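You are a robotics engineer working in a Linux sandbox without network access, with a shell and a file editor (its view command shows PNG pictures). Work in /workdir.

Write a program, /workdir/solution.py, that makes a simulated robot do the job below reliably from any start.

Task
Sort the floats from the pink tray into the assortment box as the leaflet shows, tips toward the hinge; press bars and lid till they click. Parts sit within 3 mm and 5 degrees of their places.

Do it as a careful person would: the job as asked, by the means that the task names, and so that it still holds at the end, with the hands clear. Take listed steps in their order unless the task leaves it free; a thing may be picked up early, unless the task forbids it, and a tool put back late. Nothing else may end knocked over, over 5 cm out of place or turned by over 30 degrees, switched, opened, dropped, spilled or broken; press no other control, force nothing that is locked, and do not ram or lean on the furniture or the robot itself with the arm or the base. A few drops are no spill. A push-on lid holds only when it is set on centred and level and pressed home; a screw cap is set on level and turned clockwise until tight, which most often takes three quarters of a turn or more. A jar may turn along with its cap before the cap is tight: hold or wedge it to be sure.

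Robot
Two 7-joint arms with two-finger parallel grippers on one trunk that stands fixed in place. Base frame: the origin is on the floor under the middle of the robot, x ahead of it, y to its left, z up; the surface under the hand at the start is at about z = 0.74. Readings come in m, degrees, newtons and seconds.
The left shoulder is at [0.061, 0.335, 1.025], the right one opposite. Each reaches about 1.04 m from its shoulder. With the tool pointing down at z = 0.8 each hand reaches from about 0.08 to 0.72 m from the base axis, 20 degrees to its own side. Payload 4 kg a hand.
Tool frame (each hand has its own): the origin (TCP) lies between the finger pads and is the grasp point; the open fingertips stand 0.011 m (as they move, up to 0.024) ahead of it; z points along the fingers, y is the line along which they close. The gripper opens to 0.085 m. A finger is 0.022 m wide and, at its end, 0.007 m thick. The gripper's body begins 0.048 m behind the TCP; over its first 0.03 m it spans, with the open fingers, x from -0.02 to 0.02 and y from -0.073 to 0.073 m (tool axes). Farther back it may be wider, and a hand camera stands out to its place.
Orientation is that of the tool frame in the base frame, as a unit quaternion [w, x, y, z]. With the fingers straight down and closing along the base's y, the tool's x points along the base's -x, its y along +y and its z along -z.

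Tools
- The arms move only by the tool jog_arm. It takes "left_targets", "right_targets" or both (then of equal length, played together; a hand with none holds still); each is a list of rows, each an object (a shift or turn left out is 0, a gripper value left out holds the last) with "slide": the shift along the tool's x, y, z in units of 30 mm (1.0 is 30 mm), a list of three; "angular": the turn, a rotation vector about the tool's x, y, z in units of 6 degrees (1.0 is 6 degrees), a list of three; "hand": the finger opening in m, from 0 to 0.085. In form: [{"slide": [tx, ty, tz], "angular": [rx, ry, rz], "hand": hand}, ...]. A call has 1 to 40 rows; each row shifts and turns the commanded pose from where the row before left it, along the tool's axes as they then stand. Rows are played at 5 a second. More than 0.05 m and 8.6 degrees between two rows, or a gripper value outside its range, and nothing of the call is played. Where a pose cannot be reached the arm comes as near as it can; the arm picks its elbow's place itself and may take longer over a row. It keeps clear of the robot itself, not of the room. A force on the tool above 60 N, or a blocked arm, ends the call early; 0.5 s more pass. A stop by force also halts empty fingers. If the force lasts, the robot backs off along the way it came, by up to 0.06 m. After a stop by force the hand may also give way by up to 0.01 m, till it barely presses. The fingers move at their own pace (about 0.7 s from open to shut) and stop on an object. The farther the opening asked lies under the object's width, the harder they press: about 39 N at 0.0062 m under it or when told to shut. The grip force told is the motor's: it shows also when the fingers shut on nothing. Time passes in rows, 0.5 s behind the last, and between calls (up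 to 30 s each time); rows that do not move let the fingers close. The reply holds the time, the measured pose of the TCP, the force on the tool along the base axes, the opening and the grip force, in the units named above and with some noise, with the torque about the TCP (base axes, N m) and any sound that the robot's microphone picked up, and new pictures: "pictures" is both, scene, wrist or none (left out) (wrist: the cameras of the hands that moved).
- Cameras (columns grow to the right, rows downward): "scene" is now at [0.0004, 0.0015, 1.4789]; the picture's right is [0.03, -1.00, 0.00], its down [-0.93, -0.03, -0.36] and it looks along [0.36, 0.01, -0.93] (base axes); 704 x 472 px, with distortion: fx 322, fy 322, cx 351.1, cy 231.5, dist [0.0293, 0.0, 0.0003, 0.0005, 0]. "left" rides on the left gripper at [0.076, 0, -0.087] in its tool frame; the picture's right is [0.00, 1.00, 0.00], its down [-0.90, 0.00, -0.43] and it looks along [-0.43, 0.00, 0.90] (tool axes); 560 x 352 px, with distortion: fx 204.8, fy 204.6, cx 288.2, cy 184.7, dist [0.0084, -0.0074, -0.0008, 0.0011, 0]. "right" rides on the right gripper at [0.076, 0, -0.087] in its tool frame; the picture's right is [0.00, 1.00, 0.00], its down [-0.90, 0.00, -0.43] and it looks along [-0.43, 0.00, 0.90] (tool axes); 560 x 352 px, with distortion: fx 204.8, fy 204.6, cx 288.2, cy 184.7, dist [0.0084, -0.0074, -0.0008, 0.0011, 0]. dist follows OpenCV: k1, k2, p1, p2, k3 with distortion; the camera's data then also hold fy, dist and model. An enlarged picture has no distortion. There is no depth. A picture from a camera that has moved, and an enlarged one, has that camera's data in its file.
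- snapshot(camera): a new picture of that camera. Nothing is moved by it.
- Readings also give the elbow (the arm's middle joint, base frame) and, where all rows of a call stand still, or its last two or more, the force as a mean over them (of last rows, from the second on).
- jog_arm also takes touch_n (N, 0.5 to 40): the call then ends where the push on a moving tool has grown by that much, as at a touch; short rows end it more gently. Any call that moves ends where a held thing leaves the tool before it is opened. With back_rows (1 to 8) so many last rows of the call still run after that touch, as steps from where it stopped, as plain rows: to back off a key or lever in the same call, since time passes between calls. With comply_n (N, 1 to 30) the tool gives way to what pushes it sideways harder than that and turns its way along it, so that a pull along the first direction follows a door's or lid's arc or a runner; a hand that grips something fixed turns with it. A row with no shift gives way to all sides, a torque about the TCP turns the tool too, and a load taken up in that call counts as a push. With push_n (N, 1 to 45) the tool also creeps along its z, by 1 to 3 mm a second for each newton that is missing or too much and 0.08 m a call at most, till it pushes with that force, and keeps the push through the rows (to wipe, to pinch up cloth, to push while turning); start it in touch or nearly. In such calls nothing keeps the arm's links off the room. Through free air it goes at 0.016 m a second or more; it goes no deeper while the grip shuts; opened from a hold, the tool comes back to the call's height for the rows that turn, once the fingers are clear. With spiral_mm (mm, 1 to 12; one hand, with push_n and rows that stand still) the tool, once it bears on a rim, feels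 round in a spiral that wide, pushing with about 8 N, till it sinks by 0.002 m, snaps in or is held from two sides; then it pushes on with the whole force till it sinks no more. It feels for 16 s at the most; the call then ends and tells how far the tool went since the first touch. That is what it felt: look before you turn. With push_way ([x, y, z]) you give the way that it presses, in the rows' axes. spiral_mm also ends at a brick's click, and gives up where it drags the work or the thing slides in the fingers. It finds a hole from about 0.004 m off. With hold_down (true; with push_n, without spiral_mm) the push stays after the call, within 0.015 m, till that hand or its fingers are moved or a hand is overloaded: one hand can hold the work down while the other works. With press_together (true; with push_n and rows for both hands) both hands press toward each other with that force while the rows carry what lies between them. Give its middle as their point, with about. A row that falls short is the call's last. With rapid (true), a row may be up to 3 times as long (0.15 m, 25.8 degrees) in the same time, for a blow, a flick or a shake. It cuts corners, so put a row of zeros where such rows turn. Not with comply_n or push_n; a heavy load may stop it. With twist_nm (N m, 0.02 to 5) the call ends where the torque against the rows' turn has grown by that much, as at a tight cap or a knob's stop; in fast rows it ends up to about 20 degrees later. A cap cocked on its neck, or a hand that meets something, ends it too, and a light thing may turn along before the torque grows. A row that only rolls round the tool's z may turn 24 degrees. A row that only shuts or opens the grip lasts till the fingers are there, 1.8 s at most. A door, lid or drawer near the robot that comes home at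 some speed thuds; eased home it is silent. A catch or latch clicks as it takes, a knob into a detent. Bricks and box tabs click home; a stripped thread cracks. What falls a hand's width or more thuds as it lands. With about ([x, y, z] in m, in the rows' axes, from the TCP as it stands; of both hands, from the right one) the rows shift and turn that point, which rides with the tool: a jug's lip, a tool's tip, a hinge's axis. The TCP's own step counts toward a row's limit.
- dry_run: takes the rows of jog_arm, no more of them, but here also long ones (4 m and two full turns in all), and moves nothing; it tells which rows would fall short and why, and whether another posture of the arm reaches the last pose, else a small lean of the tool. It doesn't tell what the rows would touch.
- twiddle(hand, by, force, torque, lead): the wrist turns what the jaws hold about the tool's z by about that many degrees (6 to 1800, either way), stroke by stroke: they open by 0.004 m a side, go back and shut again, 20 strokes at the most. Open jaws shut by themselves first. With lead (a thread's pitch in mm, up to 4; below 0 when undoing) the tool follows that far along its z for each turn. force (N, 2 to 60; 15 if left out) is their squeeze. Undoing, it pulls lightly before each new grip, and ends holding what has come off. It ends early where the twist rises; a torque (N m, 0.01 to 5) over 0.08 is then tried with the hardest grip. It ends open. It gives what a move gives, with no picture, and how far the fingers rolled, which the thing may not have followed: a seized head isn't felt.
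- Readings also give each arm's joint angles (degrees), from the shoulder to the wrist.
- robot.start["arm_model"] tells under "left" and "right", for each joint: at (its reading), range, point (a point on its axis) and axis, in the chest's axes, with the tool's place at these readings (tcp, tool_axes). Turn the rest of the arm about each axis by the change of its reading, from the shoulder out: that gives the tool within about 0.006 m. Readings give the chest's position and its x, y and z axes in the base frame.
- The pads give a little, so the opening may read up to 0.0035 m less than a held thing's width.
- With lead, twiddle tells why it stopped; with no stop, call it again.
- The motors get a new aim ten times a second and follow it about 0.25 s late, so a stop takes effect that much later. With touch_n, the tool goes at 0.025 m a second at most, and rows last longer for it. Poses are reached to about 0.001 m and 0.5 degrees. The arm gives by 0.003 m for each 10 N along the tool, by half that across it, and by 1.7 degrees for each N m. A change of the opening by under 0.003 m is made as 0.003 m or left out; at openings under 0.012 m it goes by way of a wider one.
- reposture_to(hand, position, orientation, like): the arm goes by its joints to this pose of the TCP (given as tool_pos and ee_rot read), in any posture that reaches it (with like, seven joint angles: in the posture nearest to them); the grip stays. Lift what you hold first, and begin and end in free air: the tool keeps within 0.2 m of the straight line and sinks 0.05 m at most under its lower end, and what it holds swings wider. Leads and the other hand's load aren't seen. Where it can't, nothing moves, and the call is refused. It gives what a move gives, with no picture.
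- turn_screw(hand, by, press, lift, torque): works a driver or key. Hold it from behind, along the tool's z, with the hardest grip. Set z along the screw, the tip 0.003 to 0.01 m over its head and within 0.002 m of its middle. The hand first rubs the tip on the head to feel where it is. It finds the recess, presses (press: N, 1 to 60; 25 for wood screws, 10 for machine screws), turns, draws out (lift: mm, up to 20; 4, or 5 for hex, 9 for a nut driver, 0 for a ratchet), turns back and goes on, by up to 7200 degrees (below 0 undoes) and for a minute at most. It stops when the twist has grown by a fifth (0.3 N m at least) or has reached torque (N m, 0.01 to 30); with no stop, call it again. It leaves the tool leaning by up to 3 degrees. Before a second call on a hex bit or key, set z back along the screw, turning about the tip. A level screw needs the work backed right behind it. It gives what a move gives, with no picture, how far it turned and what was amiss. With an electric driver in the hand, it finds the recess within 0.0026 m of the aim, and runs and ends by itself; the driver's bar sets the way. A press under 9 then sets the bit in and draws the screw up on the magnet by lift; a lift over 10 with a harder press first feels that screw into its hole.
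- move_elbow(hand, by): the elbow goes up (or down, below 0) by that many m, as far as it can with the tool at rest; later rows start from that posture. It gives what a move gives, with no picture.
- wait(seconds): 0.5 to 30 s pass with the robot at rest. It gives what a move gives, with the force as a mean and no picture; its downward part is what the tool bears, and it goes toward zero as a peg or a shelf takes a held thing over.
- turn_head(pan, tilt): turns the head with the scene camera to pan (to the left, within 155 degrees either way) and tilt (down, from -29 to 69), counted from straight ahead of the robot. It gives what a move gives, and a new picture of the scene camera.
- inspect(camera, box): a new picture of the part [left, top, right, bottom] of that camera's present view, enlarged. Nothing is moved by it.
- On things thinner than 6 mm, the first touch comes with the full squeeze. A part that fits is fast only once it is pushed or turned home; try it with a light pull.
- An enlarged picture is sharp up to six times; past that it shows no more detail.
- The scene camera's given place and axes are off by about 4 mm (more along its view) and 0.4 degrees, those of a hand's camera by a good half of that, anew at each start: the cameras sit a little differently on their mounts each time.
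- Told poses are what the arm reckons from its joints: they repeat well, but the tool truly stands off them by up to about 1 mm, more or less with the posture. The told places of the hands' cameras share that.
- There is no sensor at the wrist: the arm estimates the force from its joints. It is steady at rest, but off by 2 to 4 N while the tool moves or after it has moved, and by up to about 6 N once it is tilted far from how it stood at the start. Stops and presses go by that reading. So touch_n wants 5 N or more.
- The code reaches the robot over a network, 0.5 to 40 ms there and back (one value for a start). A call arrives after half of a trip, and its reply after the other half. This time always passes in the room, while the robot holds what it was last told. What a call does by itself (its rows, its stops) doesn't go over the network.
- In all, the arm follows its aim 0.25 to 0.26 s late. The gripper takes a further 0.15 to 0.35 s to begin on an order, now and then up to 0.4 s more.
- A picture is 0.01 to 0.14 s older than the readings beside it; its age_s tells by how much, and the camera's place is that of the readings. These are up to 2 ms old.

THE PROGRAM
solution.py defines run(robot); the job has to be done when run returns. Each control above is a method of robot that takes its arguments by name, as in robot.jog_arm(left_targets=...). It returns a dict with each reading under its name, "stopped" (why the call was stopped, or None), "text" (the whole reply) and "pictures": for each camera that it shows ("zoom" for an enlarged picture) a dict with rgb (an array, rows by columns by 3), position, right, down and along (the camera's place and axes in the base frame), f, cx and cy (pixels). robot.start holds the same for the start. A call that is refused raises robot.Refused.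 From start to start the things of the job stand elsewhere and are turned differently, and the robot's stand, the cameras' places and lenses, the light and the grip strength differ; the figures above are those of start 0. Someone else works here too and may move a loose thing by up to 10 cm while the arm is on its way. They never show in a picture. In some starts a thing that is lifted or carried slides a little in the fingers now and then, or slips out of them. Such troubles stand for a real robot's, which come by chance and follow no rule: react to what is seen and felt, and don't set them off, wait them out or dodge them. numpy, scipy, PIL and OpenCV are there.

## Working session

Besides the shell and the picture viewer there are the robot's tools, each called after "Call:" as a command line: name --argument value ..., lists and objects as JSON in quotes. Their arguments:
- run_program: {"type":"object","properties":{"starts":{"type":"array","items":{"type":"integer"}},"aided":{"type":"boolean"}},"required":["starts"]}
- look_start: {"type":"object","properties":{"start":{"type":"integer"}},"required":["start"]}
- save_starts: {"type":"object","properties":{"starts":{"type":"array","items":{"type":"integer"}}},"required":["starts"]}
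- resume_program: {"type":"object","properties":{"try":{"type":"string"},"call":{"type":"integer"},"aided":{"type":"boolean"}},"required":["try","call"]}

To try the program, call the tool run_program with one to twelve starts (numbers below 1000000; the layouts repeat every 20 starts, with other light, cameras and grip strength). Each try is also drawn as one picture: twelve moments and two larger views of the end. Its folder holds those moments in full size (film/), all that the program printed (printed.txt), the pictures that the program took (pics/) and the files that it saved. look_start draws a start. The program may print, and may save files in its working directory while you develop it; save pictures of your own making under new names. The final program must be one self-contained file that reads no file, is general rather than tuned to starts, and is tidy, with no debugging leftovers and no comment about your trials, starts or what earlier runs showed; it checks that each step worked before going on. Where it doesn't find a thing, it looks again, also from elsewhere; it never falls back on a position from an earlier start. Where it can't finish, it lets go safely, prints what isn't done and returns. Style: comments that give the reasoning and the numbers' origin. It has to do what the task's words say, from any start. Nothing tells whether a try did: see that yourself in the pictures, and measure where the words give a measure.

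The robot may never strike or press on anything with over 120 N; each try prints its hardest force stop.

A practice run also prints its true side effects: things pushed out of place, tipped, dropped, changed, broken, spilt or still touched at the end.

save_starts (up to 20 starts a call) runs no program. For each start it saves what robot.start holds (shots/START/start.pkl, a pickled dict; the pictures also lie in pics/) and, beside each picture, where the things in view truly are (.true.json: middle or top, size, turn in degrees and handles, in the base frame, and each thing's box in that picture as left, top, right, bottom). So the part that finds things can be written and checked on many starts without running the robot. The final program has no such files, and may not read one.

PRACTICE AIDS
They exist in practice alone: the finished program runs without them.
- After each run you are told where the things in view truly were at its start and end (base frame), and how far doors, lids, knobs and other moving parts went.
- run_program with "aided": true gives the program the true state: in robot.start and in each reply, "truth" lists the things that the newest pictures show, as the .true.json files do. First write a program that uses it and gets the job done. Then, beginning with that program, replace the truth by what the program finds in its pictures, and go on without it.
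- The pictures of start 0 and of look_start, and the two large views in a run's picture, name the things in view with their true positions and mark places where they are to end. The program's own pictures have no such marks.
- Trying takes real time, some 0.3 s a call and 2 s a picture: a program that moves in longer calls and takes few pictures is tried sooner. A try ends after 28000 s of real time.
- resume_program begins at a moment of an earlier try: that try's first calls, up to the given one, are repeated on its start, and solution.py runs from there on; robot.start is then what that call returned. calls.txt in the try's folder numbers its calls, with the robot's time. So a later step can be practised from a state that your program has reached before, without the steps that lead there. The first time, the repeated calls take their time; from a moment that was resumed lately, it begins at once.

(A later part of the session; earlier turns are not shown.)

```bash
cd /workdir && cat src/40_parts.py src/50_arm.py
```

```text
# ---------------------------------------------------------------- the parts
# Sizes are measured on the parts. Each frame sits in the part's middle, x along it, z up.
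# A part's holds are (place along it in mm, turn of the hand about z), best first; its bite is how far
# the fingertips reach below its top; its squeeze is the opening asked for to hold it.

Thing = namedtuple("Thing", "part pose score")
PLAY = 0.2, 0.3, 0.1, 0.5, 1  # a held part's spread for fitting, apart from the slide along its length


def best(things):
    return max(things, key=lambda thing: thing.score)


def spine(part, pose):
    return pose(np.linspace(-1, 1, 41)[:, None] * part.half * X)


def overlap(thing, spines, reach):
    """The share of the thing's length that lies within reach of any of the spines, seen from above."""
    gaps = spine(thing.part, thing.pose)[:, None] - np.reshape(spines, (-1, 3))
    return np.mean(norm(gaps[..., :2]).min(1, initial=1) < reach)


class Block:
    """A cuboid part. One that stands the right way up has a twin, fallen, for when it lies on its side."""

    tilt, squeeze, turns, sure = 0, 0, (0, 180), 0.5

    def __init__(self, name, size, bite, holds, upright=True):
        self.name, self.half, self.bite = name, np.array(size) / 2 * MM, bite * MM
        self.holds = [(sign * along, turn) for along in holds for sign, turn in ((1, 0), (-1, 180))]
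        self.surface = wall(corners(*self.half[:2]), (0, self.half[2]))
        # A fallen part is taken well off its middle, which leaves room for the other hand.
        spots = [sign * along for along in (38, 56, 74) if along < size[0] / 2 for sign in (1, -1)]
        self.fallen = upright and type(self)(name, (size[0], size[2], size[1]), 8, spots, False)

    def silhouette(self, eye):
        """The outer outline seen from eye, without the edges that point at it."""
        edges, axes, half = [], np.eye(3), self.half
        for (a, b, c), i, j in product(((0, 1, 2), (1, 0, 2), (2, 0, 1)), (-1, 1), (-1, 1)):
            middle = i * half[b] * axes[b] + j * half[c] * axes[c]
            if (i * eye[b] > half[b]) != (j * eye[c] > half[c]) and abs(unit(eye - middle)[a]) < 0.9:
                edges.append(segment(middle - half[a] * axes[a], middle + half[a] * axes[a], i * axes[b] + j * axes[c]))
        return joined(edges)

    def outlines(self, measure, whole, eye, reach):
        """Sides and ends of its whole outline, or just of its top: a shaded face can't be told from a shadow."""
        edges = self.silhouette(eye) if whole else rectangle(self.half[2] * Z, *self.half[:2])
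        lengthwise = np.abs(edges.along[:, 0]) > 0.5
        return [(edges[lengthwise], measure), (edges[~lengthwise], measure)]

    def fit(self, views, guess, spread):
        reaches = [reach for reach in (12, 6, 3, 1.5, 0.8) if reach <= 2 * max(spread[:3])]
        fits = [fit_outline(views, guess, partial(self.outlines, *style), spread, reaches) for style in self.styles]
        return best(Thing(self, pose, self.rate(*shares)) for pose, shares in fits)


class Divider(Block):
    """A blue strip, notched in the middle to cross the other one."""

    styles = (blueness, True), (bright_blueness, False)

    def rate(self, sides, ends):
        return (3 * sides + ends) / 4

    def fit_held(self, view, expected):
        return self.fit([view], expected, (6, *PLAY))

    def find(self, view, centre, half):
        """Looks for blue streaks about as long as this divider, standing or lying."""
        plan = Plan(view, centre + 0.015 * Z, half, MM)
        mask = cv2.dilate(np.uint8(plan.maps["blue"] > 0.5), plan.disc(7 * MM))  # bridges the notch
        for points in plan.contours(mask, 100):
            axis = np.linalg.eigh(np.cov(points.T))[1][:, -1]
            if abs(np.ptp(points @ axis) / (2 * self.half[0]) - 1.08) < 0.15:
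                rough = level((points.max(0) + points.min(0)) / 2, heading(axis))
                standing = self.fit([view], rough.moved(4 * MM * Z), (6, 6, 3, 0.1, 0.7, 3))
                lying = self.fallen.fit([view], rough.moved(-8 * MM * Z), (6, 6, 6, 4, 2, 3))
                yield best([standing, lying])

    def top_side(self, view, pose):
        """Which way along y a fallen divider's top lies: only the long one has its notch there."""
        blue = blueness(view.sample(pose([[(0, side * y * MM, 0) for y in range(5, 12)] for side in (1, -1)])))
        return 1 if (blue[0].mean() < blue[1].mean()) == (self.name == LONG.name) else -1


class Bar(Block):
    """A white keeper bar with a 5.5 mm hole right through it near each end."""

    styles = (brightness, True), (sameness, True), (brightness, False)
    sure = 0.65
    holes = np.array([(-44, 0, 6), (44, 0, 6)]) * MM

    def outlines(self, measure, whole, eye, reach):
        rims = [(hole(centre, 2.75 * MM), brightness) for centre in self.holes if self.fallen and reach < 2]
        return super().outlines(measure, whole, eye, reach) + rims

    def rate(self, sides, ends, *holes):
        """Other white strips have such sides, but no such ends. It counts as fallen if few holes' edges show."""
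        return np.sqrt(sides * (ends + 2 * np.mean(holes or 0.5)) / 3)

    def fit_held(self, view, expected):
        """Over the white posts only its holes tell how far it has slid, and they need a close guess."""
        return best(self.fit([view], expected @ Pose(slide * MM * X), (1.5, *PLAY)) for slide in range(-10, 11, 2))

    def find(self, view, centre, half):
        """Looks for bright things wider than the box's thin rims and narrower than tub or leaflet."""
        plan = Plan(view, centre + 0.012 * Z, half, 1.5 * MM)
        grey = cv2.morphologyEx(plan.rgb.min(-1), cv2.MORPH_OPEN, plan.disc(7 * MM))
        ground = cv2.morphologyEx(grey, cv2.MORPH_OPEN, plan.disc(45 * MM))
        plan.maps["bar"] = ramp(grey - ground, 20, 60) * plan.maps["white"]
        pattern = [(x * MM, y * MM, "bar", weight) for y, weight in ((0, 1), (-3, 1), (3, 1), (-15, -0.7), (15, -0.7))
                   for x in (0, -12, 12, -24, 24, -36, 36, -42, 42, -47, 47)]
        pattern += [(s * x * MM, y * MM, "bar", -0.7) for x in (52, 56, 60, 66) for s in (-1, 1) for y in (-3, 0, 3)]
        for rough in plan.match(pattern, np.arange(0, 180, 3), 0.65, 0.02):
            bar = self.fit([view], rough, (6, 4, 4, 3, 4, 4))
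            yield best([bar, self.fallen.fit([view], bar.pose, (1, 1, 1, 1, 1, 1))])

    def top_side(self, view, pose):
        return 1


class Float:
    """A kind of float: a turned body with coloured bands; its x points to the tip."""

    turns, sure = (0,), 0.58

    def __init__(self, name, profile, bands, belly, tilt):
        s, r = np.array(profile, float).T
        self.name, self.belly, self.tilt = name, belly * MM, tilt
        self.radius, self.half = r.max() * MM, np.array([s[-1], r.max(), r.max()]) * MM
        # Held by the belly, a little below its widest line, with the pads set back from posts and bars.
        # 3 mm of squeeze give about 20 N.
        self.holds = [(belly - back, turn) for back in (1.5, 5, 8) for turn in (180, 0)]
        self.bite, self.squeeze = self.radius + 3.5 * MM, 2 * self.radius - 3 * MM
        run = np.r_[0, np.cumsum(np.hypot(np.diff(s), np.diff(r)))]
        s, r = (np.interp(np.arange(0.4, run[-1], 0.9), run, a) for a in (s, r))
        self.s, self.r = s * MM, r * MM
        self.normal = unit(np.c_[-np.gradient(r), np.gradient(s)])
        self.colour = np.array([next(c for end, c in bands if v < end) for v in s])
        self.surface = np.concatenate([np.outer(self.s, X)[::4] + np.outer(self.r, way)[::4] for way in (-Y, Z, Y)])

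    def skin(self, eye):
        """Points on the side that faces eye and just beyond its outline, with their colours and signs."""
        sight = unit(eye)
        facing = unit(sight * (0, 1, 1))
        cosine = -self.normal[:, 0] * sight[0] / (self.normal[:, 1] * (facing @ sight))
        limb, points, names, signs = np.arccos(np.clip(cosine, -1, 1)), [], [], []
        for share, lift, sign in ((0.3, 0, 1), (1, -0.6 * MM, 1), (1, 0.7 * MM, -1), (1, 1.8 * MM, -0.5)):
            keep = np.abs(cosine) < 1 if share == 1 else cosine < 0.7
            for angle in (share * limb[:, None], -share * limb[:, None]):
                radial = np.cos(angle) * facing + np.sin(angle) * np.cross(X, facing)
                s, r = (np.c_[self.s, self.r] + lift * self.normal).T
                points.append((s[:, None] * X + r[:, None] * radial)[keep])
                names.append(self.colour[keep])
                signs.append(np.full(keep.sum(), sign))
        return np.concatenate(points), np.concatenate(names), np.concatenate(signs)

    def likeness(self, view, poses):
        """For each pose, how well the colours fit inside the outline and end at it: 1 at best."""
        points, names, signs = self.skin(poses[0].inv()(view.pose.p))
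        maps = colours(view.sample(np.array([pose(points) for pose in poses])))
        # White and black also occur round a float, in the box and in shadows, so they count inside only.
        signs = np.where(np.isin(names, ("white", "black")), np.maximum(signs, 0), signs)
        return sum(maps[name] @ (signs * (names == name)) for name in set(names)) / (signs > 0).sum()

    def fit(self, views, guess, spread):
        """Climbs from guess to the best likeness; spread as in fit_outline, but rolling changes nothing."""
        spread, random = np.multiply(spread, (1, 1, 1, 0, 1, 1)), np.random.default_rng(0)
        mean, scatter = np.zeros(6), np.eye(6)
        for _ in range(9):
            trials = np.r_[[mean], random.multivariate_normal(mean, scatter, 70)]
            poses = [nudged(guess, trial * spread) for trial in trials]
            scores = np.mean([self.likeness(view, poses) for view in views], 0)
            elite = trials[np.argsort(scores - 0.004 * (trials ** 2).sum(1))[-12:]]
            scatter = 0.7 * (elite - mean).T @ (elite - mean) / len(elite) + 0.15 * scatter
            mean = elite.mean(0)
        return Thing(self, nudged(guess, mean * spread), scores.max())

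    def fit_held(self, view, expected):
        return self.fit([view], expected, (3, *PLAY))

    def lying(self, place, floor):
        """Its pose at rest on a floor of that height: on the belly, the tip a little raised."""
        belly = level(place(self.belly * X), place.yaw).at_height(floor + self.radius)
        return belly.turned(-self.tilt * Y) @ Pose(-self.belly * X)

    def spot(self, plan):
        order = sorted(range(1, len(self.s) - 1, 3), key=lambda k: abs(self.s[k] - self.belly - 6 * MM))
        pattern = [(self.s[k], side * (share * self.r[k] + out), self.colour[k], weight)
                   for share, out, weight in ((0.55, 0, 1), (1.2, 2.5 * MM, -0.5)) for k in order for side in (-1, 1)
                   if weight > 0 or self.colour[k] in ("red", "yellow")]
        return plan.match(pattern, np.arange(0, 360, 6), 0.42, 0.012, 12)


# Profile as (place, radius) and bands as (end, colour) in mm; then the belly's place and the tilt at rest.
FLOATS = [
    Float("wooden float", [(-32.6, 0), (-31.5, 2.3), (-29, 3.7), (-22.5, 5.1), (-2.5, 7.3), (2.5, 7.6), (6.5, 7.3),
                           (10, 6), (13, 4.2), (15.3, 1.6), (31.6, 1.6), (32.6, 0)],
          [(-1, "tan"), (5.8, "yellow"), (17.5, "red"), (22.3, "yellow"), (99, "red")], 2.5, 4),
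    Float("pink float", [(-32, 0), (-31, 2.3), (-27, 4.3), (-22, 5.6), (-18.5, 6.2), (7, 6.2), (11, 5.4), (14, 3.8),
                         (15.8, 1.6), (31, 1.6), (32, 0)],
          [(-18.7, "black"), (18.2, "red"), (22.2, "yellow"), (99, "red")], -4, 0),
    Float("lime float", [(-25.6, 0), (-24.5, 2.2), (-20, 4.6), (-15, 6), (-10, 6.6), (-5, 6.7), (0, 6.2), (5, 4.9),
                         (8.5, 3), (10, 1.6), (24.6, 1.5), (25.6, 0)],
          [(-15, "white"), (10, "yellow"), (12.7, "white"), (18.7, "yellow"), (99, "red")], -6, 4),
    Float("orange float", [(-23.2, 0), (-22, 1.8), (-16, 5), (-11, 7), (-6, 8.2), (-2.5, 8.5), (2, 7.8), (6, 5.6),
                           (9, 1.6), (22.2, 1.6), (23.2, 0)],
          [(11.2, "red"), (14.5, "yellow"), (99, "red")], -2.5, 7),
]
# A divider is held beside its notch, with one end just beyond the camera, where it shows as a single edge.
# A bar is held no deeper than lets the fingertips pass over the floats.
LONG = Divider("long divider", (229, 3, 27), 12, (30, 60))
SHORT = Divider("short divider", (169, 3, 27), 12, (-16, 44))
BAR = Bar("keeper bar", (100, 12, 12), 6.7, (0, -15, 15, -30, 30))


def find_floats(view, centre, half):
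    """The floats round centre. Of two fits that share much of their length only the better one counts."""
    plan, found = Plan(view, centre + 0.01 * Z, half, MM), []
    fits = [kind.fit([view], kind.lying(place, centre[2] + 3 * MM), (2, 1.5, 0, 0, 0, 4))
            for kind in FLOATS for place in kind.spot(plan)]
    for thing in sorted(fits, key=lambda fit: -fit.score):
        if all(overlap(thing, spine(other.part, other.pose), 5 * MM) < 0.35 for other in found):
            found.append(thing)
    return found


def find_blocks(view, centre, half):
    return [thing for part in (LONG, SHORT, BAR) for thing in part.find(view, centre, half)]


# ---------------------------------------------------------------- arms

class Trouble(Exception):
    """A step went wrong in a way that a fresh look and another attempt may mend."""


ROW_SHIFT, ROW_TURN, WIDE = 0.03, 6, 0.085
HOVER = 0.035  # fingertips this far above a part on the table clear the box's rim
# The hand camera's nominal place in the tool frame.
MOUNT = Pose(np.array([75.75, 0, -87]) * MM, rot([-19.99, -19.99, 88.36]))


class Arm:
    """One arm: absolute moves on top of jog_arm's relative rows, reach tests and its camera."""

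    def __init__(self, robot, side):
        self.robot, self.side, self.reply = robot, side, robot.start
        model = robot.start["arm_model"][side]
        chest = Pose(robot.start["chest position"], np.array(robot.start["chest axes"]).T)
        self.zero, self.limits = np.array(model["at"]), np.array(model["range"])
        self.pivots, self.axes = chest(model["point"]), np.array(model["axis"]) @ chest.R.T
        self.home = chest @ Pose(model["tcp"], np.array(model["tool_axes"]).T)
        self.lens = View(robot.start["pictures"][side])
        self.mount, self.gains, self.heard, self.stuck = MOUNT, np.ones(3), "", False
        self.aim = self.pose  # the commanded pose, from which rows count
        # The part in the fingers, and its pose in the tool frame: as last measured, and as it was taken.
        self.part = self.held = self.taken = None
        # Parked out to its side, the arm is clear of the scene camera's view and of the other arm. Nearer to
        # the shoulder the upper arm would stand upright, where it is free to swivel into odd postures.
        self.sign = 1 if side == "left" else -1
        self.parking = level((0.4, self.sign * 0.55, 1.06), -self.sign * 120) @ Pose(R=DOWN)

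    def read(self, name):
        return np.array(self.reply[f"{self.side}_{name}"], float)

    @property
    def pose(self):
        return Pose(self.read("tool_pos"), Rotation.from_quat(np.roll(self.read("ee_rot"), -1)).as_matrix())

    @property
    def joints(self):
        return self.read("joint angles")

    @property
    def width(self):
        return float(self.read("width"))

    @property
    def clicked(self):
        return "click" in self.heard or "snap" in self.heard

    def forward(self, joints):
        """Tool pose and Jacobian at these joint readings."""
        link, pivots, axes = Pose(), [], []
        for pivot, axis, turn in zip(self.pivots, self.axes, joints - self.zero):
            pivots.append(link(pivot))
            axes.append(link.R @ axis)
            R = rot(axis * turn)
            link = link @ Pose(pivot - R @ pivot, R)
        tool = link @ self.home
        return tool, np.vstack([np.cross(axes, tool.p - np.array(pivots)).T, np.array(axes).T])

    def posture(self, pose):
        """Joint angles that reach pose with the elbow straight up (third joint at 0), or None."""
        wrist = pose(self.home.inv()(self.pivots[5]))
        joints = np.array([heading(wrist - self.pivots[0]) * self.axes[0, 2], 40, 0, 80, 0, 60, 0.])
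        tool, jacobian = self.forward(joints)
        turn = tool.R.T @ pose.R
        joints[6] = heading([turn[0, 0] + turn[1, 1], turn[1, 0] - turn[0, 1]]) * (jacobian[3:, 6] @ tool.R[:, 2])
        for _ in range(30):
            tool, jacobian = self.forward(joints)
            error = np.r_[pose.p - tool.p, np.radians(rotvec(pose.R @ tool.R.T))]
            if np.abs(error).max() < 0.5 * MM:
                return wrap(joints)
            jacobian[:, 2] = 0
            step = np.degrees(np.linalg.solve(jacobian.T @ jacobian + 1e-4 * np.eye(7), jacobian.T @ error))
            joints += step * min(1, 25 / np.abs(step).max())
        return None

    def reaches(self, *poses):
        """Whether all poses leave the joints 2 degrees to spare.

        The last joint is left out: a small swing of the elbow bridges the 10 degrees it lacks of a turn.
        """
        low, high = self.limits[:6].T
        return all(joints is not None and np.all((low + 2 < joints[:6]) & (joints[:6] < high - 2))
                   for joints in map(self.posture, poses))

    def spin_to(self, start, goal):
        """The turn about the vertical from start to goal that keeps the last joint off its stops."""
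        turn = goal.R @ start.R.T
        short = heading([turn[0, 0] + turn[1, 1], turn[1, 0] - turn[0, 1]])
        here, there = self.posture(start), self.posture(goal)
        if there is None:
            return short
        here = self.joints if here is None else here
        now = self.joints[6] + wrap(here[6] - self.joints[6])
        swing = (there[0] - here[0]) * self.axes[0, 2]
        sign = -np.sign(self.axes[6] @ self.home.R[:, 2])

        def cost(spin):
            guess = now + sign * (spin - swing)
            return max(abs(guess + wrap(there[6] - guess)), 182) + abs(spin) / 1000

        return min((short, short - 360, short + 360), key=cost)

    @staticmethod
    def line(start, goal, step=0.04, spin=None):
        """Poses on the way from start to goal, at most step and 7.5 degrees apart (a row allows 8.6)."""
        spin = spin or 0
        rest = rotvec(start.R.T @ rot(-spin * Z) @ goal.R)
        count = int(max(norm(goal.p - start.p) / step, (abs(spin) + norm(rest)) / 7.5)) + 1
        return [Pose(start.p + t * (goal.p - start.p), rot(t * spin * Z) @ start.R @ rot(t * rest))
                for t in np.linspace(0, 1, count + 1)[1:]]

    def rebase(self):
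        """Counts further rows from the measured pose. A turn within the arm's own accuracy is ignored."""
        turned = norm(rotvec(self.aim.R.T @ self.pose.R)) > 0.7
        self.aim = self.pose if turned else Pose(self.pose.p, self.aim.R)

    def jog(self, rows, **options):
        """Plays rows; returns whether a touch ended them. Any other stop, or a lost load, is trouble."""
        self.reply = self.robot.jog_arm(**{f"{self.side}_targets": rows}, **options)
        self.heard += str(self.reply.get("heard") or "")
        for row in rows:
            slide, angular = (np.array(row.get(key, 0 * X)) for key in ("slide", "angular"))
            self.aim = self.aim @ Pose(slide * ROW_SHIFT, rot(angular * ROW_TURN))
        if self.reply["stopped"] or norm(self.pose.p - self.aim.p) > 5 * MM:
            self.rebase()
        if self.part and self.width < self.part.squeeze + 0.7 * MM:
            part, self.part = self.part, None
            raise Trouble(f"the {part.name} is not between the fingers")
        if self.reply["stopped"] and "touch_n" not in options:
            raise Trouble(f"the {self.side} arm was stopped: {self.reply['stopped']}")
        return bool(self.reply["stopped"])

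    def follow(self, poses, opening=None, **options):
        """Plays the poses as rows; opening is one value or one for each."""
        for first in range(0, len(poses), 40):
            way = [self.aim] + poses[first:first + 40]
            steps = [a.inv() @ b for a, b in zip(way, way[1:])]
            rows = [{"slide": (s.p / ROW_SHIFT).tolist(), "angular": (rotvec(s.R) / ROW_TURN).tolist()} for s in steps]
            if opening is not None:
                for row, value in zip(rows, np.broadcast_to(opening, len(poses))[first:]):
                    row["hand"] = float(value)
            if self.jog(rows, **options):
                return True
        return False

    def settle(self, goal):
        """Lets the arm come to rest at goal, and then makes up for what is missing, as after a push."""
        for attempt in range(3):
            if norm(self.pose.p - goal.p) > 1.5 * MM:
                if attempt:
                    self.rebase()
                self.follow(self.line(self.aim, goal) + [goal])
        if norm(self.pose.p - goal.p) > 3 * MM:
            self.stuck = True
            raise Trouble(f"the {self.side} arm does not reach {goal.p.round(2)}")

    def trim(self, goal):
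        """Aims finely over goal. Sticking joints jump when they let go, so only half the miss is added."""
        for _ in range(2):
            miss = (self.pose.p - goal.p) * (1, 1, 0)
            if norm(miss) > 0.45 * MM:
                self.aim = self.aim.moved(miss / 2)
                self.follow([goal.at_height(self.aim.p[2])] * 2)

    def move(self, goal, step=0.04):
        self.follow(self.line(self.aim, goal, step))
        self.settle(goal)

    def feel(self, goal, step=2 * MM, force=6):
        """Moves toward goal until something is touched. Short rows keep the late stop gentle."""
        way = unit(goal.p - self.aim.p + 1e-9)
        touched = self.follow(self.line(self.aim, goal, step), touch_n=force)
        self.aim = self.aim.moved(way * ((self.pose.p - self.aim.p) @ way))  # such a call ends a little short
        return touched

    def straighten(self):
        """Raises the elbow, which drifts sideways as the hand turns. A twisted arm starts afresh from parking."""
        if abs(self.joints[2]) > 30:
            with suppress(self.robot.Refused):
                self.reply = self.robot.move_elbow(hand=self.side, by=0.2)
        if abs(self.joints[2]) > 70 or self.stuck:
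            self.stuck, clear = False, self.aim.backed(0.05)
            self.follow(self.line(self.aim, clear) + self.line(clear, clear.at_height(self.parking.p[2])))
            with suppress(self.robot.Refused):
                self.reply = self.robot.reposture_to(
                    hand=self.side, position=self.parking.p.tolist(), like=self.posture(self.parking).tolist(),
                    orientation=np.roll(Rotation.from_matrix(self.parking.R).as_quat(), 1).tolist())
            self.aim = self.pose

    def grip(self, opening):
        self.jog([{"hand": float(opening)}])

    def take(self, part, pose):
        """Shuts the fingers on the part at pose; they draw it to their middle."""
        self.grip(part.squeeze)
        self.part, self.heard = part, ""
        self.held = self.taken = self.pose.inv() @ pose
        self.held.p[1] = 0
        self.jog([{}])

    def let_go(self):
        """Opens just enough to free the load, so that the fingers stay off its neighbours, and draws back."""
        gap, self.part = (2 if self.part in FLOATS else 4) * MM, None
        self.grip(min(self.width + gap, WIDE))
        self.move(self.aim.backed(HOVER), 8 * MM)

    def look(self, points):
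        """An enlarged picture of the points by this hand's camera; its tool is the tool's pose then."""
        window = self.lens.window(points, self.pose @ self.mount)
        view = View(self.robot.inspect(camera=self.side, box=window)["pictures"]["zoom"], self.gains)
        # The picture's axes are told more finely than the tool's quaternion.
        view.tool = Pose(self.pose.p, view.pose.R @ MOUNT.R.T)
        view.pose = view.tool @ self.mount
        return view

    def calibrate(self):
        """How well the wide open pads' outline (22 mm wide, 11 mm ahead) fits, and the camera's mount by it."""
        view = self.look(self.pose(corners(0.014, 0.056, (-0.03, 0.014))))
        edges = joined([segment(np.array(a) * MM + y * Y, np.array(b) * MM + y * Y, outward, 0.5 * MM)
                        for y in (-self.width / 2, self.width / 2)
                        for a, b, outward in (((-11, 0, -24), (-11, 0, 8), -X), ((-8, 0, 11), (8, 0, 11), Z))])
        seen, [share] = fit_outline([view], view.tool, lambda *_: [(edges, darkness)],
                                  (3, 3, 3, 0.3, 0.3, 0.3), (5, 3, 1.5, 0.7, 0.4))
        return share, seen.inv() @ view.pose
```

```bash
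cd /workdir && cat ed.py sm.py oc.sh lg.sh lgn.sh; ls; ls runs 2>/dev/null | tail -30; nproc; free -g; df -h /workdir | tail -1
```

```text
def sub(p,*pairs):
    p='/workdir/'+p; s=open(p).read()
    for a,b in zip(pairs[::2],pairs[1::2]):
        assert s.count(a)==1,(s.count(a),a)
        s=s.replace(a,b)
    open(p,'w').write(s)
def cut(p,a,b,new):
    p='/workdir/'+p; s=open(p).read(); assert s.count(a)==1,(s.count(a),a); i=s.index(a); j=s.index(b,i+1) if b else len(s)
    open(p,'w').write(s[:i]+new+s[j:])
import sys,re,glob,numpy as np
# one line per run: per step calls / touches / box shift seen
for r in sorted(glob.glob('runs/'+sys.argv[1]+'*')):
    t=open(r+'/log.txt').read(); out=[]; last=None; parts=re.split(r'^(?===)',t,flags=re.M)
    for p in parts[1:]:
        h=p.split('\n')[0].split(); n=h[2] if h[1]=='install' else h[1][:3]
        ins=p.split('- insert')[-1] if '- insert' in p else ''
        k=len(re.findall(r'\): touch',ins)); s=n+(':t%d'%k if k>(2 if 'press' in p else 1) else '')
        for m in re.finditer(r'fit_box box \((\S+) (\S+) \S+\|\S+ \S+ (\S+)\) (\S+)',p):
            b=np.array(m.groups(),float)
            if b[3]<1.5: continue
            if last is not None and (np.hypot(*(b-last)[:2])>2.2 or abs(b-last)[2]>.7): s+='[box%.0fmm,%.1f]'%(np.hypot(*(b-last)[:2]),(b-last)[2])
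            last=b
        for w,c in (('put_back','P'),('hand_over','H'),('draw_tray','D'),('_scene','s'),('left the tool','DROP'),('Trying','!')):
            if w in p: s+=c
        for m in re.finditer(r'change \((.*?)\|(.*?)\)',p):
            a=np.array((m.group(1)+' '+m.group(2)).split(),float)
            if abs(a[0])>1.5 or abs(a[4])>2: s+='{slid %.1f p%.1f}'%(a[0],a[4])
        out.append(s)
    print(r[5:],' '.join(out))
for r in runs/$1*; do echo -n "$r"; grep "== install\|chk orange" $r/log.txt | sed -n '/orange/,$p' | tr -d '()' | sed 's/|/ /g' | awk '/==/{printf "\n  %s: ", $3; next}{printf "[%s %s %s] ", $4,$5,$9}'; echo; done
#!/bin/bash
# lg.sh run from to
sed -n "/$2/,/$3/p" runs/$1/log.txt | sed "s/{'touch_n': \([0-9]*\)}/T\1/; s/stopped in row \([0-9]*\) ([a-z]* hand):/row\1/; s/  */ /g; s/; the commanded.*//" | cut -c1-${W:-150}
#!/bin/bash
# lgn.sh run fromline toline
sed -n "$2,$3p" runs/$1/log.txt | sed "s/{'touch_n': \([0-9]*\)}/T\1/; s/stopped in row \([0-9]*\) ([a-z]* hand):/row\1/; s/  */ /g; s/; the commanded.*//" | cut -c1-${W:-150}
__pycache__
dev
e.py
ed.py
lg.sh
lgn.sh
mk.sh
mont.py
oc.sh
old
pics
runs
shots
sm.py
solution.py
src
start0
019_start2
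019_start7
020_start2
021_start2
022_start11
022_start15
022_start22
022_start23
022_start30
022_start7
023_start1
023_start12
023_start13
023_start16
023_start17
023_start23
023_start30
023_start4
023_start5
023_start6
023_start8
023_start9
024_start12
024_start13
024_start16
024_start17
024_start5
024_start9
025_start5
025_start8
2
               total        used        free      shared  buff/cache   available
Mem:               3           0           3           0           0           3
Swap:              0           0           0
/dev/vda        252G  4.2G   77G   6% /
```

```bash
cd /workdir && cat src/30_fit.py src/35_colour.py
```

```text
# ---------------------------------------------------------------- fitting outlines

class Outline:
    """Points along a thing's edges, in its own frame, with the edge's direction and the way out."""

    def __init__(self, points, along, outward):
        self.points, self.along, self.outward = (np.array(a, float) for a in (points, along, outward))

    def __add__(self, other):
        return Outline(np.r_[self.points, other.points], np.r_[self.along, other.along],
                       np.r_[self.outward, other.outward])

    def __getitem__(self, chosen):
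        return Outline(self.points[chosen], self.along[chosen], self.outward[chosen])

    def placed(self, pose):
        return Outline(pose(self.points), self.along @ pose.R.T, self.outward @ pose.R.T)


def segment(a, b, outward, spacing=2 * MM):
    """A straight edge; its last 1.5 mm at each end are left out, as corners are blurred."""
    a, b = np.array(a, float), np.array(b, float)
    along, count = unit(b - a), int(np.clip(norm(b - a) / spacing, 6, 24))
    trim = min(1.5 * MM, 0.3 * norm(b - a))
    return Outline(np.linspace(a + trim * along, b - trim * along, count), [along] * count, [outward] * count)


def joined(outlines):
    return sum(outlines[1:], outlines[0])


def rectangle(centre, half_x, half_y, spacing=2 * MM):
    c = centre + corners(half_x, half_y)
    return joined([segment(c[i], c[(i + 1) % 4], out, spacing) for i, out in enumerate((-Y, X, Y, -X))])


def hole(centre, radius):
    inward = np.array([rot(a * Z)[:, 0] for a in range(0, 360, 20)])
    return Outline(centre - radius * inward, np.cross(Z, inward), inward)


def find_edges(view, pose, outline, measure, reach):
    """Searches across each outline point, reach metres either way, for the steepest fall of measure.

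    Returns which points had one, their pixels and the picture directions searched.
    """
    edge = outline.placed(pose)
    pixels = view.project(edge.points)
    along = unit(view.project(edge.points + 0.1 * MM * edge.along) - pixels + 1e-9)
    across = along[:, ::-1] * (1, -1)
    across *= np.sign(((view.project(edge.points + 0.1 * MM * edge.outward) - pixels) * across).sum(1))[:, None]
    span = reach * view.focal[0] / norm(edge.points - view.pose.p) + 2
    offsets = np.linspace(-1, 1, 49) * span[:, None]
    probes = pixels[:, None] + offsets[..., None] * across[:, None]
    profile = measure(view.at(probes))
    fall = -gaussian_filter1d(profile, 1.5, axis=1, order=1, mode="nearest")
    rows, peak = np.arange(len(fall)), fall[:, 1:-1].argmax(1) + 1
    before, top, after = (fall[rows, peak + k] for k in (-1, 0, 1))
    shift = offsets[rows, peak] + span / 24 * np.clip((before - after) / (2 * (before + after) - 4 * top - 1e-9), -1, 1)
    found = pixels + shift[:, None] * across
    sides = measure(view.at(found[:, None] + np.array([-2.5, 2.5])[:, None] * across[:, None]))
    inside = ((probes > 0) & (probes < view.size - 1)).all((1, 2))
    return inside & (sides[:, 0] - sides[:, 1] > 1) & (peak > 1) & (peak < 47), found, across


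def nudged(pose, change):
    """pose shifted (mm) and turned (degrees) in its own axes."""
    return pose @ Pose(change[:3] * MM, rot(change[3:]))


def fit_outline(views, guess, outlines, spread, reaches):
    """Moves guess until the thing's edges lie on those in the views; returns it and each outline's share that do.

    outlines(eye, reach) gives (outline, measure) pairs for a camera at eye in the thing's frame. spread
    tells how far guess may be off (mm and degrees, in its own axes). Hidden edges drop out as outliers.
    """
    spread, change = np.array(spread, float), np.zeros(6)
    for reach in reaches:
        pose, matches = nudged(guess, change * spread), []
        for view in views:
            pairs = outlines(pose.inv()(view.pose.p), reach)
            found = [find_edges(view, pose, outline, measure, reach * MM) for outline, measure in pairs]
            good, pixels, across = map(np.concatenate, zip(*found))
            # Matches count in full up to a fifth of the reach, and always up to 0.4 pixels.
            scale = max(0.4, 0.2 * reach * MM * view.focal[0] / norm(pose.p - view.pose.p))
            points = np.concatenate([outline.points for outline, _ in pairs])
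            groups = np.concatenate([[k] * len(outline.points) for k, (outline, _) in enumerate(pairs)])
            matches.append((view, points, pixels, across * good[:, None] / scale, good, groups))

        def misses(trial):
            moved = nudged(guess, trial * spread)
            return np.concatenate([((v.project(moved(p)) - q) * n).sum(1) for v, p, q, n, *_ in matches])

        for leniency in (3, 2, 1.5, 1, 1, 1, 1):
            miss = misses(change)
            slope = np.array([(misses(change + 1e-3 * e) - miss) / 1e-3 for e in np.eye(6)])
            weighted = slope / (1 + (miss / leniency) ** 2) ** 1.5
            change -= np.linalg.solve(weighted @ slope.T + np.eye(6), weighted @ miss + change)
    good, groups = (np.concatenate([match[k] for match in matches]) for k in (-2, -1))
    shares = np.bincount(groups, good & (np.abs(misses(change)) < 2)) / np.bincount(groups)
    return nudged(guess, change * spread), shares


# Measures for find_edges, scaled so that a fall of 1 stands clear of the pictures' grain.
def colourfulness(rgb):
    return np.ptp(rgb, axis=-1) / 14


def brightness(rgb):
    return rgb.min(-1) / 14


def darkness(rgb):
    return -rgb.max(-1) / 25


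def blueness(rgb):
    return (rgb[..., 2] - rgb[..., :2].max(-1)) / (rgb.max(-1) + 25) / 0.12


def bright_blueness(rgb):
    return (rgb[..., 2] - rgb[..., 0]).clip(0) / 25


def sameness(rgb):
    """For a thing that may be brighter or darker than its ground: likeness to the innermost sample."""
    return -norm(rgb - rgb[:, :1]) / 16


# ---------------------------------------------------------------- finding things by colour

def ramp(value, zero, one):
    return np.clip((value - zero) / (one - zero), 0, 1)


def colours(rgb):
    """How well each pixel fits each named colour, 0 to 1. The bands are wide, as light and cast vary."""
    hue, strength, value = cv2.split(cv2.cvtColor(rgb / 255, cv2.COLOR_RGB2HSV))
    lit = ramp(strength * value, 0.03, 0.08)

    def band(middle, half, least):
        return ramp(np.abs(wrap(hue - middle)), half + 4, half - 4) * ramp(strength, least - 0.08, least + 0.08) * lit

    return {"red": band(6, 19, 0.3), "yellow": band(66, 21, 0.3), "tan": band(34, 22, 0.17),
            "blue": band(224, 16, 0.42), "magenta": band(328, 18, 0.45),
            "white": ramp(strength, 0.28, 0.16) * ramp(value, 0.45, 0.65),
            "black": ramp(value, 0.48, 0.32) * ramp(strength * value, 0.24, 0.14)}


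class Plan:
    """A view laid flat on a level plane round centre, with cells of the given size."""

    def __init__(self, view, centre, half, cell):
        self.cell, self.origin = cell, centre - (*half, 0)
        i, j = np.mgrid[:int(2 * half[0] / cell), :int(2 * half[1] / cell)]
        self.points = self.origin + np.stack([i, j, 0 * i], -1) * cell
        self.rgb = view.sample(self.points)
        self.maps = colours(self.rgb)

    def disc(self, diameter):
        return cv2.getStructuringElement(cv2.MORPH_ELLIPSE, (int(diameter / self.cell) | 1,) * 2)

    def contours(self, mask, least):
        """The outlines of the mask's patches that are at least so many cells round."""
        found = cv2.findContours(mask, cv2.RETR_EXTERNAL, cv2.CHAIN_APPROX_NONE)[0]
        return [self.points[c[:, 0, 1], c[:, 0, 0]] for c in found if len(c) >= least]

    def match(self, pattern, yaws, least, apart, most=8):
        """Level poses where a pattern of (x, y, map, weight) scores best; its first point must be in view."""
        xy, weights = np.array([p[:2] for p in pattern]), np.array([p[3] for p in pattern], float)
        weights /= weights[weights > 0].sum()
        pad = int(2 * norm(xy).max() / self.cell) + 2
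        maps = {name: np.pad(self.maps[name], pad) for name in {p[2] for p in pattern}}
        rows, columns = np.nonzero(maps[pattern[0][2]] > 0.4)
        scores = np.zeros((len(yaws), len(rows)), np.float32)
        for score, yaw in zip(scores, yaws):
            steps = np.rint((xy - xy[0]) @ rot(yaw * Z)[:2, :2].T / self.cell).astype(int)
            for (i, j), point, weight in zip(steps, pattern, weights):
                score += weight * maps[point[2]][rows + i, columns + j]
        best, found = scores.max(0), []
        while len(found) < most and best.max(initial=0) > least:
            k = best.argmax()
            anchor = level(self.points[rows[k] - pad, columns[k] - pad], yaws[scores[:, k].argmax()])
            found.append(anchor @ Pose((*-xy[0], 0)))
            best[np.hypot(rows - rows[k], columns - columns[k]) * self.cell < apart] = 0
        return found
```

```bash
cd /workdir && bash oc.sh 023 | head -70; grep -h "chk orange" runs/023_start17/log.txt | tail -12
```

```text
runs/023_start1
  11: [0.1 1.1 -0.2] 
  12: [1.3 0.7 -4.3] [0.3 0.6 3.8] 
  11: [1.2 0.6 -4.1] [-0.3 1.3 0.8] 
  12: [-0.2 1.3 0.6] [0.2 0.9 3.7] [-0.2 1.2 0.8] [-0.3 0.2 0.2] 
  13: [0.1 1.5 4.2] [1.1 0.5 -8.1] [0.6 1.1 2.2] 
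  11: [0.2 1.6 4.2] [0.5 1.2 2.1] 
  12: [0.1 1.4 4.3] [1.1 0.4 -8.0] [0.5 1.0 2.1] [-0.2 1.5 6.4] [1.5 0.9 1.2] [0.9 1.1 3.5] 
  11: [-0.2 1.6 6.5] [1.3 1.0 1.2] [0.8 1.2 3.7] [0.9 0.5 0.8] [1.7 0.2 0.0] 
  13: [0.8 0.4 0.6] [1.6 0.3 0.3] [1.2 1.3 3.7] [1.2 0.6 1.5] [2.3 1.3 0.3] [0.7 0.2 0.2] 
  14: 
  9: 
  10: 
  15: [1.7 -0.2 2.0] [1.8 -0.4 -4.1] [0.8 -0.9 -8.0] 
  13: [1.6 -0.2 2.0] [1.7 -0.4 -3.9] [0.7 -1.0 -7.9] [1.4 -0.2 2.2] [1.8 1.0 -4.0] [-0.4 0.9 0.4] 
  16: 
  17: 
  17: 
  17: 
  17: 
  17: 
  17: 
  17: 
  17: 
runs/023_start12
  11: [1.1 1.0 -0.7] 
  12: [1.2 0.8 -1.1] [-0.3 1.2 1.9] 
  13: [1.7 1.0 -0.9] [-0.2 1.2 2.7] [2.3 1.2 -1.1] 
  13: [1.9 0.8 -0.4] [-0.3 1.0 2.6] [2.3 1.2 -1.6] [1.9 1.1 0.5] [0.0 0.7 2.2] [1.2 0.5 0.6] 
  11: [2.0 1.0 0.5] [0.0 0.7 2.1] [1.3 0.5 0.4] [1.2 -0.3 0.3] [-0.4 -0.1 1.1] [1.4 0.2 0.6] 
  14: 
  15: [0.9 -0.0 -0.1] [-0.3 0.1 1.1] [1.4 0.3 0.8] 
  16: 
  17: [0.9 -0.0 0.9] [-0.3 -0.0 1.4] [1.0 0.0 2.6] 
runs/023_start13
  11: [3.5 0.3 -2.4] 
  11: [3.6 0.3 -2.2] 
  11: [4.7 0.7 -5.9] 
  11: [5.0 0.4 -6.3] 
  11: [4.6 0.6 -6.5] 
  11: [4.6 0.1 -6.2] 
  11: [4.9 0.6 -6.4] 
  11: [4.9 0.6 -6.2] 
runs/023_start16
  11: [0.8 0.5 0.5] 
  12: [0.9 0.5 0.6] [1.2 -0.8 -0.7] 
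  13: [0.8 0.6 0.5] [1.5 -0.6 -0.5] [2.2 0.2 -0.0] 
  13: [0.8 0.6 0.5] [1.5 -0.6 -0.6] [2.2 0.2 0.1] [0.9 0.1 0.9] [2.2 0.9 1.7] [1.1 1.1 -0.7] 
  12: [0.8 0.2 0.9] [2.1 1.0 1.8] [0.9 1.2 -0.8] [0.6 0.2 0.9] [-0.2 0.0 -0.7] [0.8 -0.4 -0.9] 
  14: 
  15: [0.9 0.1 1.1] [-0.1 -0.3 -0.7] [1.2 -0.8 -1.4] 
  16: 
  16: 
  17: 
  17: [0.8 0.1 0.9] [-0.3 -0.2 -0.6] [0.8 -0.7 -1.5] 
  17: [0.8 0.1 0.8] [-0.2 -0.3 -0.6] [0.9 -0.8 -1.4] 
  17: [0.7 0.1 1.0] [-0.3 -0.3 -0.5] [0.9 -0.8 -1.4] 
  17: [0.8 0.2 0.9] [-0.4 -0.1 -0.7] [0.8 -0.7 -1.7] 
  17: [0.9 0.2 0.9] [-0.0 -0.2 -0.6] [1.1 -0.7 -1.5] 
  17: [0.8 0.1 0.9] [-0.2 -0.2 -0.6] [1.0 -0.7 -1.4] 
  17: [0.8 0.1 0.9] [-0.2 -0.2 -0.6] [1.0 -0.7 -1.4] 
runs/023_start17
  11: [1.0 0.4 0.6] 
  12: [2.3 0.5 -5.7] [0.5 1.2 1.2] 
  11: [2.3 0.6 -5.7] [0.5 1.3 1.1] 
  11: [2.6 0.8 -5.5] [0.5 1.2 1.4] 
  11: [2.3 0.8 -3.5] [0.5 1.2 1.7] 
  13: [2.5 0.9 -4.2] [0.6 1.3 3.9] [0.9 0.6 -1.7] 
  12: [2.5 0.9 -4.1] [0.6 1.3 4.0] [0.9 0.6 -1.7] [2.5 0.8 -4.6] [0.6 0.7 -0.3] [0.3 -0.4 -4.1] 
  13: [2.5 0.7 -4.6] [0.6 0.7 -0.4] [0.3 -0.4 -4.0] [2.6 0.6 -3.8] [0.4 0.4 2.3] [0.6 0.6 -0.3] 
   chk orange float (2.7 0.6 0.0|-0.0 0.0 -3.9) 0.89 true (2.3 0.7 0.1|-0.3 7.0 -4.5)
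   chk orange float (0.5 0.7 0.0|-0.0 -0.0 1.5) 0.85 true (0.4 -0.2 0.3|0.2 7.0 2.5)
   chk orange float (0.8 0.5 0.0|0.0 0.0 0.4) 0.87 true (0.5 -0.3 0.3|0.1 7.0 1.5)
   chk orange float (2.0 0.5 0.0|-0.0 0.0 -6.2) 0.68 true (3.3 0.6 -0.0|-0.3 7.0 -5.5)
   chk orange float (-0.0 0.7 0.0|0.0 -0.0 2.3) 0.64 true (0.4 -0.3 0.3|0.2 7.0 3.5)
   chk orange float (-0.0 0.5 0.0|0.0 0.0 2.1) 0.67 true (1.5 -0.4 0.2|0.1 7.0 1.5)
   chk orange float (2.0 0.4 0.0|-0.0 -0.0 -6.6) 0.67 true (3.4 0.5 -0.0|-0.3 7.0 -5.4)
   chk orange float (-0.1 0.6 -0.0|-0.0 -0.0 2.4) 0.65 true (0.6 -0.4 0.3|0.2 7.0 3.6)
   chk orange float (0.2 0.6 0.0|0.0 0.0 2.7) 0.67 true (1.7 -0.5 0.2|0.1 7.0 1.6)
   chk orange float (2.4 0.9 0.0|-0.0 -0.0 -5.0) 0.69 true (3.3 0.6 -0.0|-0.3 7.0 -5.5)
   chk orange float (-0.2 0.7 0.0|0.0 -0.0 2.3) 0.65 true (0.4 -0.3 0.3|0.2 7.0 3.5)
   chk orange float (-0.0 0.7 0.0|0.0 0.0 2.5) 0.67 true (1.5 -0.4 0.2|0.1 7.0 1.5)
```

```bash
cd /workdir && bash oc.sh 024; for r in runs/024*; do echo $r; grep -h "chk orange" $r/log.txt | tail -3; done
```

```text
runs/024_start12
  2: 
  3: 
  4: 
runs/024_start13
  2: 
  3: 
  4: 
runs/024_start16
  2: 
  3: 
  3: 
  4: 
runs/024_start17
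  2: 
  3: 
  3: 
  3: 
  4: 
runs/024_start5
  2: 
  3: 
  4: 
runs/024_start9
  2: 
  3: 
  4: 
runs/024_start12
runs/024_start13
runs/024_start16
runs/024_start17
runs/024_start5
runs/024_start9
```

```bash
cd /workdir && cat dev/orange.py; for r in runs/024*; do echo $r; grep -h "chk\|== install" $r/log.txt | cut -c1-120 | tail -12; done
```

```text
PLACES[:]=PLACES[:2]+CRADLES[9:]
Job.close_lid=lambda s:setattr(s.bench,"lid_open",False)
Job.return_tray=lambda s:None
runs/024_start12
== install 0 long divider #16 real 30
== install 1 short divider #42 real 81
== install 2 orange float #66 real 127
== install 3 orange float #103 real 206
== install 4 orange float #125 real 241
runs/024_start13
== install 0 long divider #15 real 33
== install 1 short divider #48 real 114
== install 2 orange float #77 real 174
== install 3 orange float #117 real 270
== install 4 orange float #145 real 322
runs/024_start16
== install 0 long divider #15 real 31
== install 1 short divider #49 real 124
== install 2 orange float #76 real 180
== install 3 orange float #115 real 257
== install 3 orange float #131 real 297
== install 4 orange float #160 real 348
runs/024_start17
== install 0 long divider #16 real 35
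== install 1 short divider #48 real 104
== install 2 orange float #72 real 156
== install 3 orange float #111 real 238
== install 3 orange float #134 real 277
== install 3 orange float #154 real 323
== install 4 orange float #176 real 366
runs/024_start5
== install 0 long divider #15 real 33
== install 1 short divider #50 real 128
== install 2 orange float #76 real 181
== install 3 orange float #104 real 243
== install 4 orange float #129 real 280
runs/024_start9
== install 0 long divider #16 real 30
== install 1 short divider #50 real 122
== install 2 orange float #78 real 181
== install 3 orange float #116 real 260
== install 4 orange float #146 real 316
```

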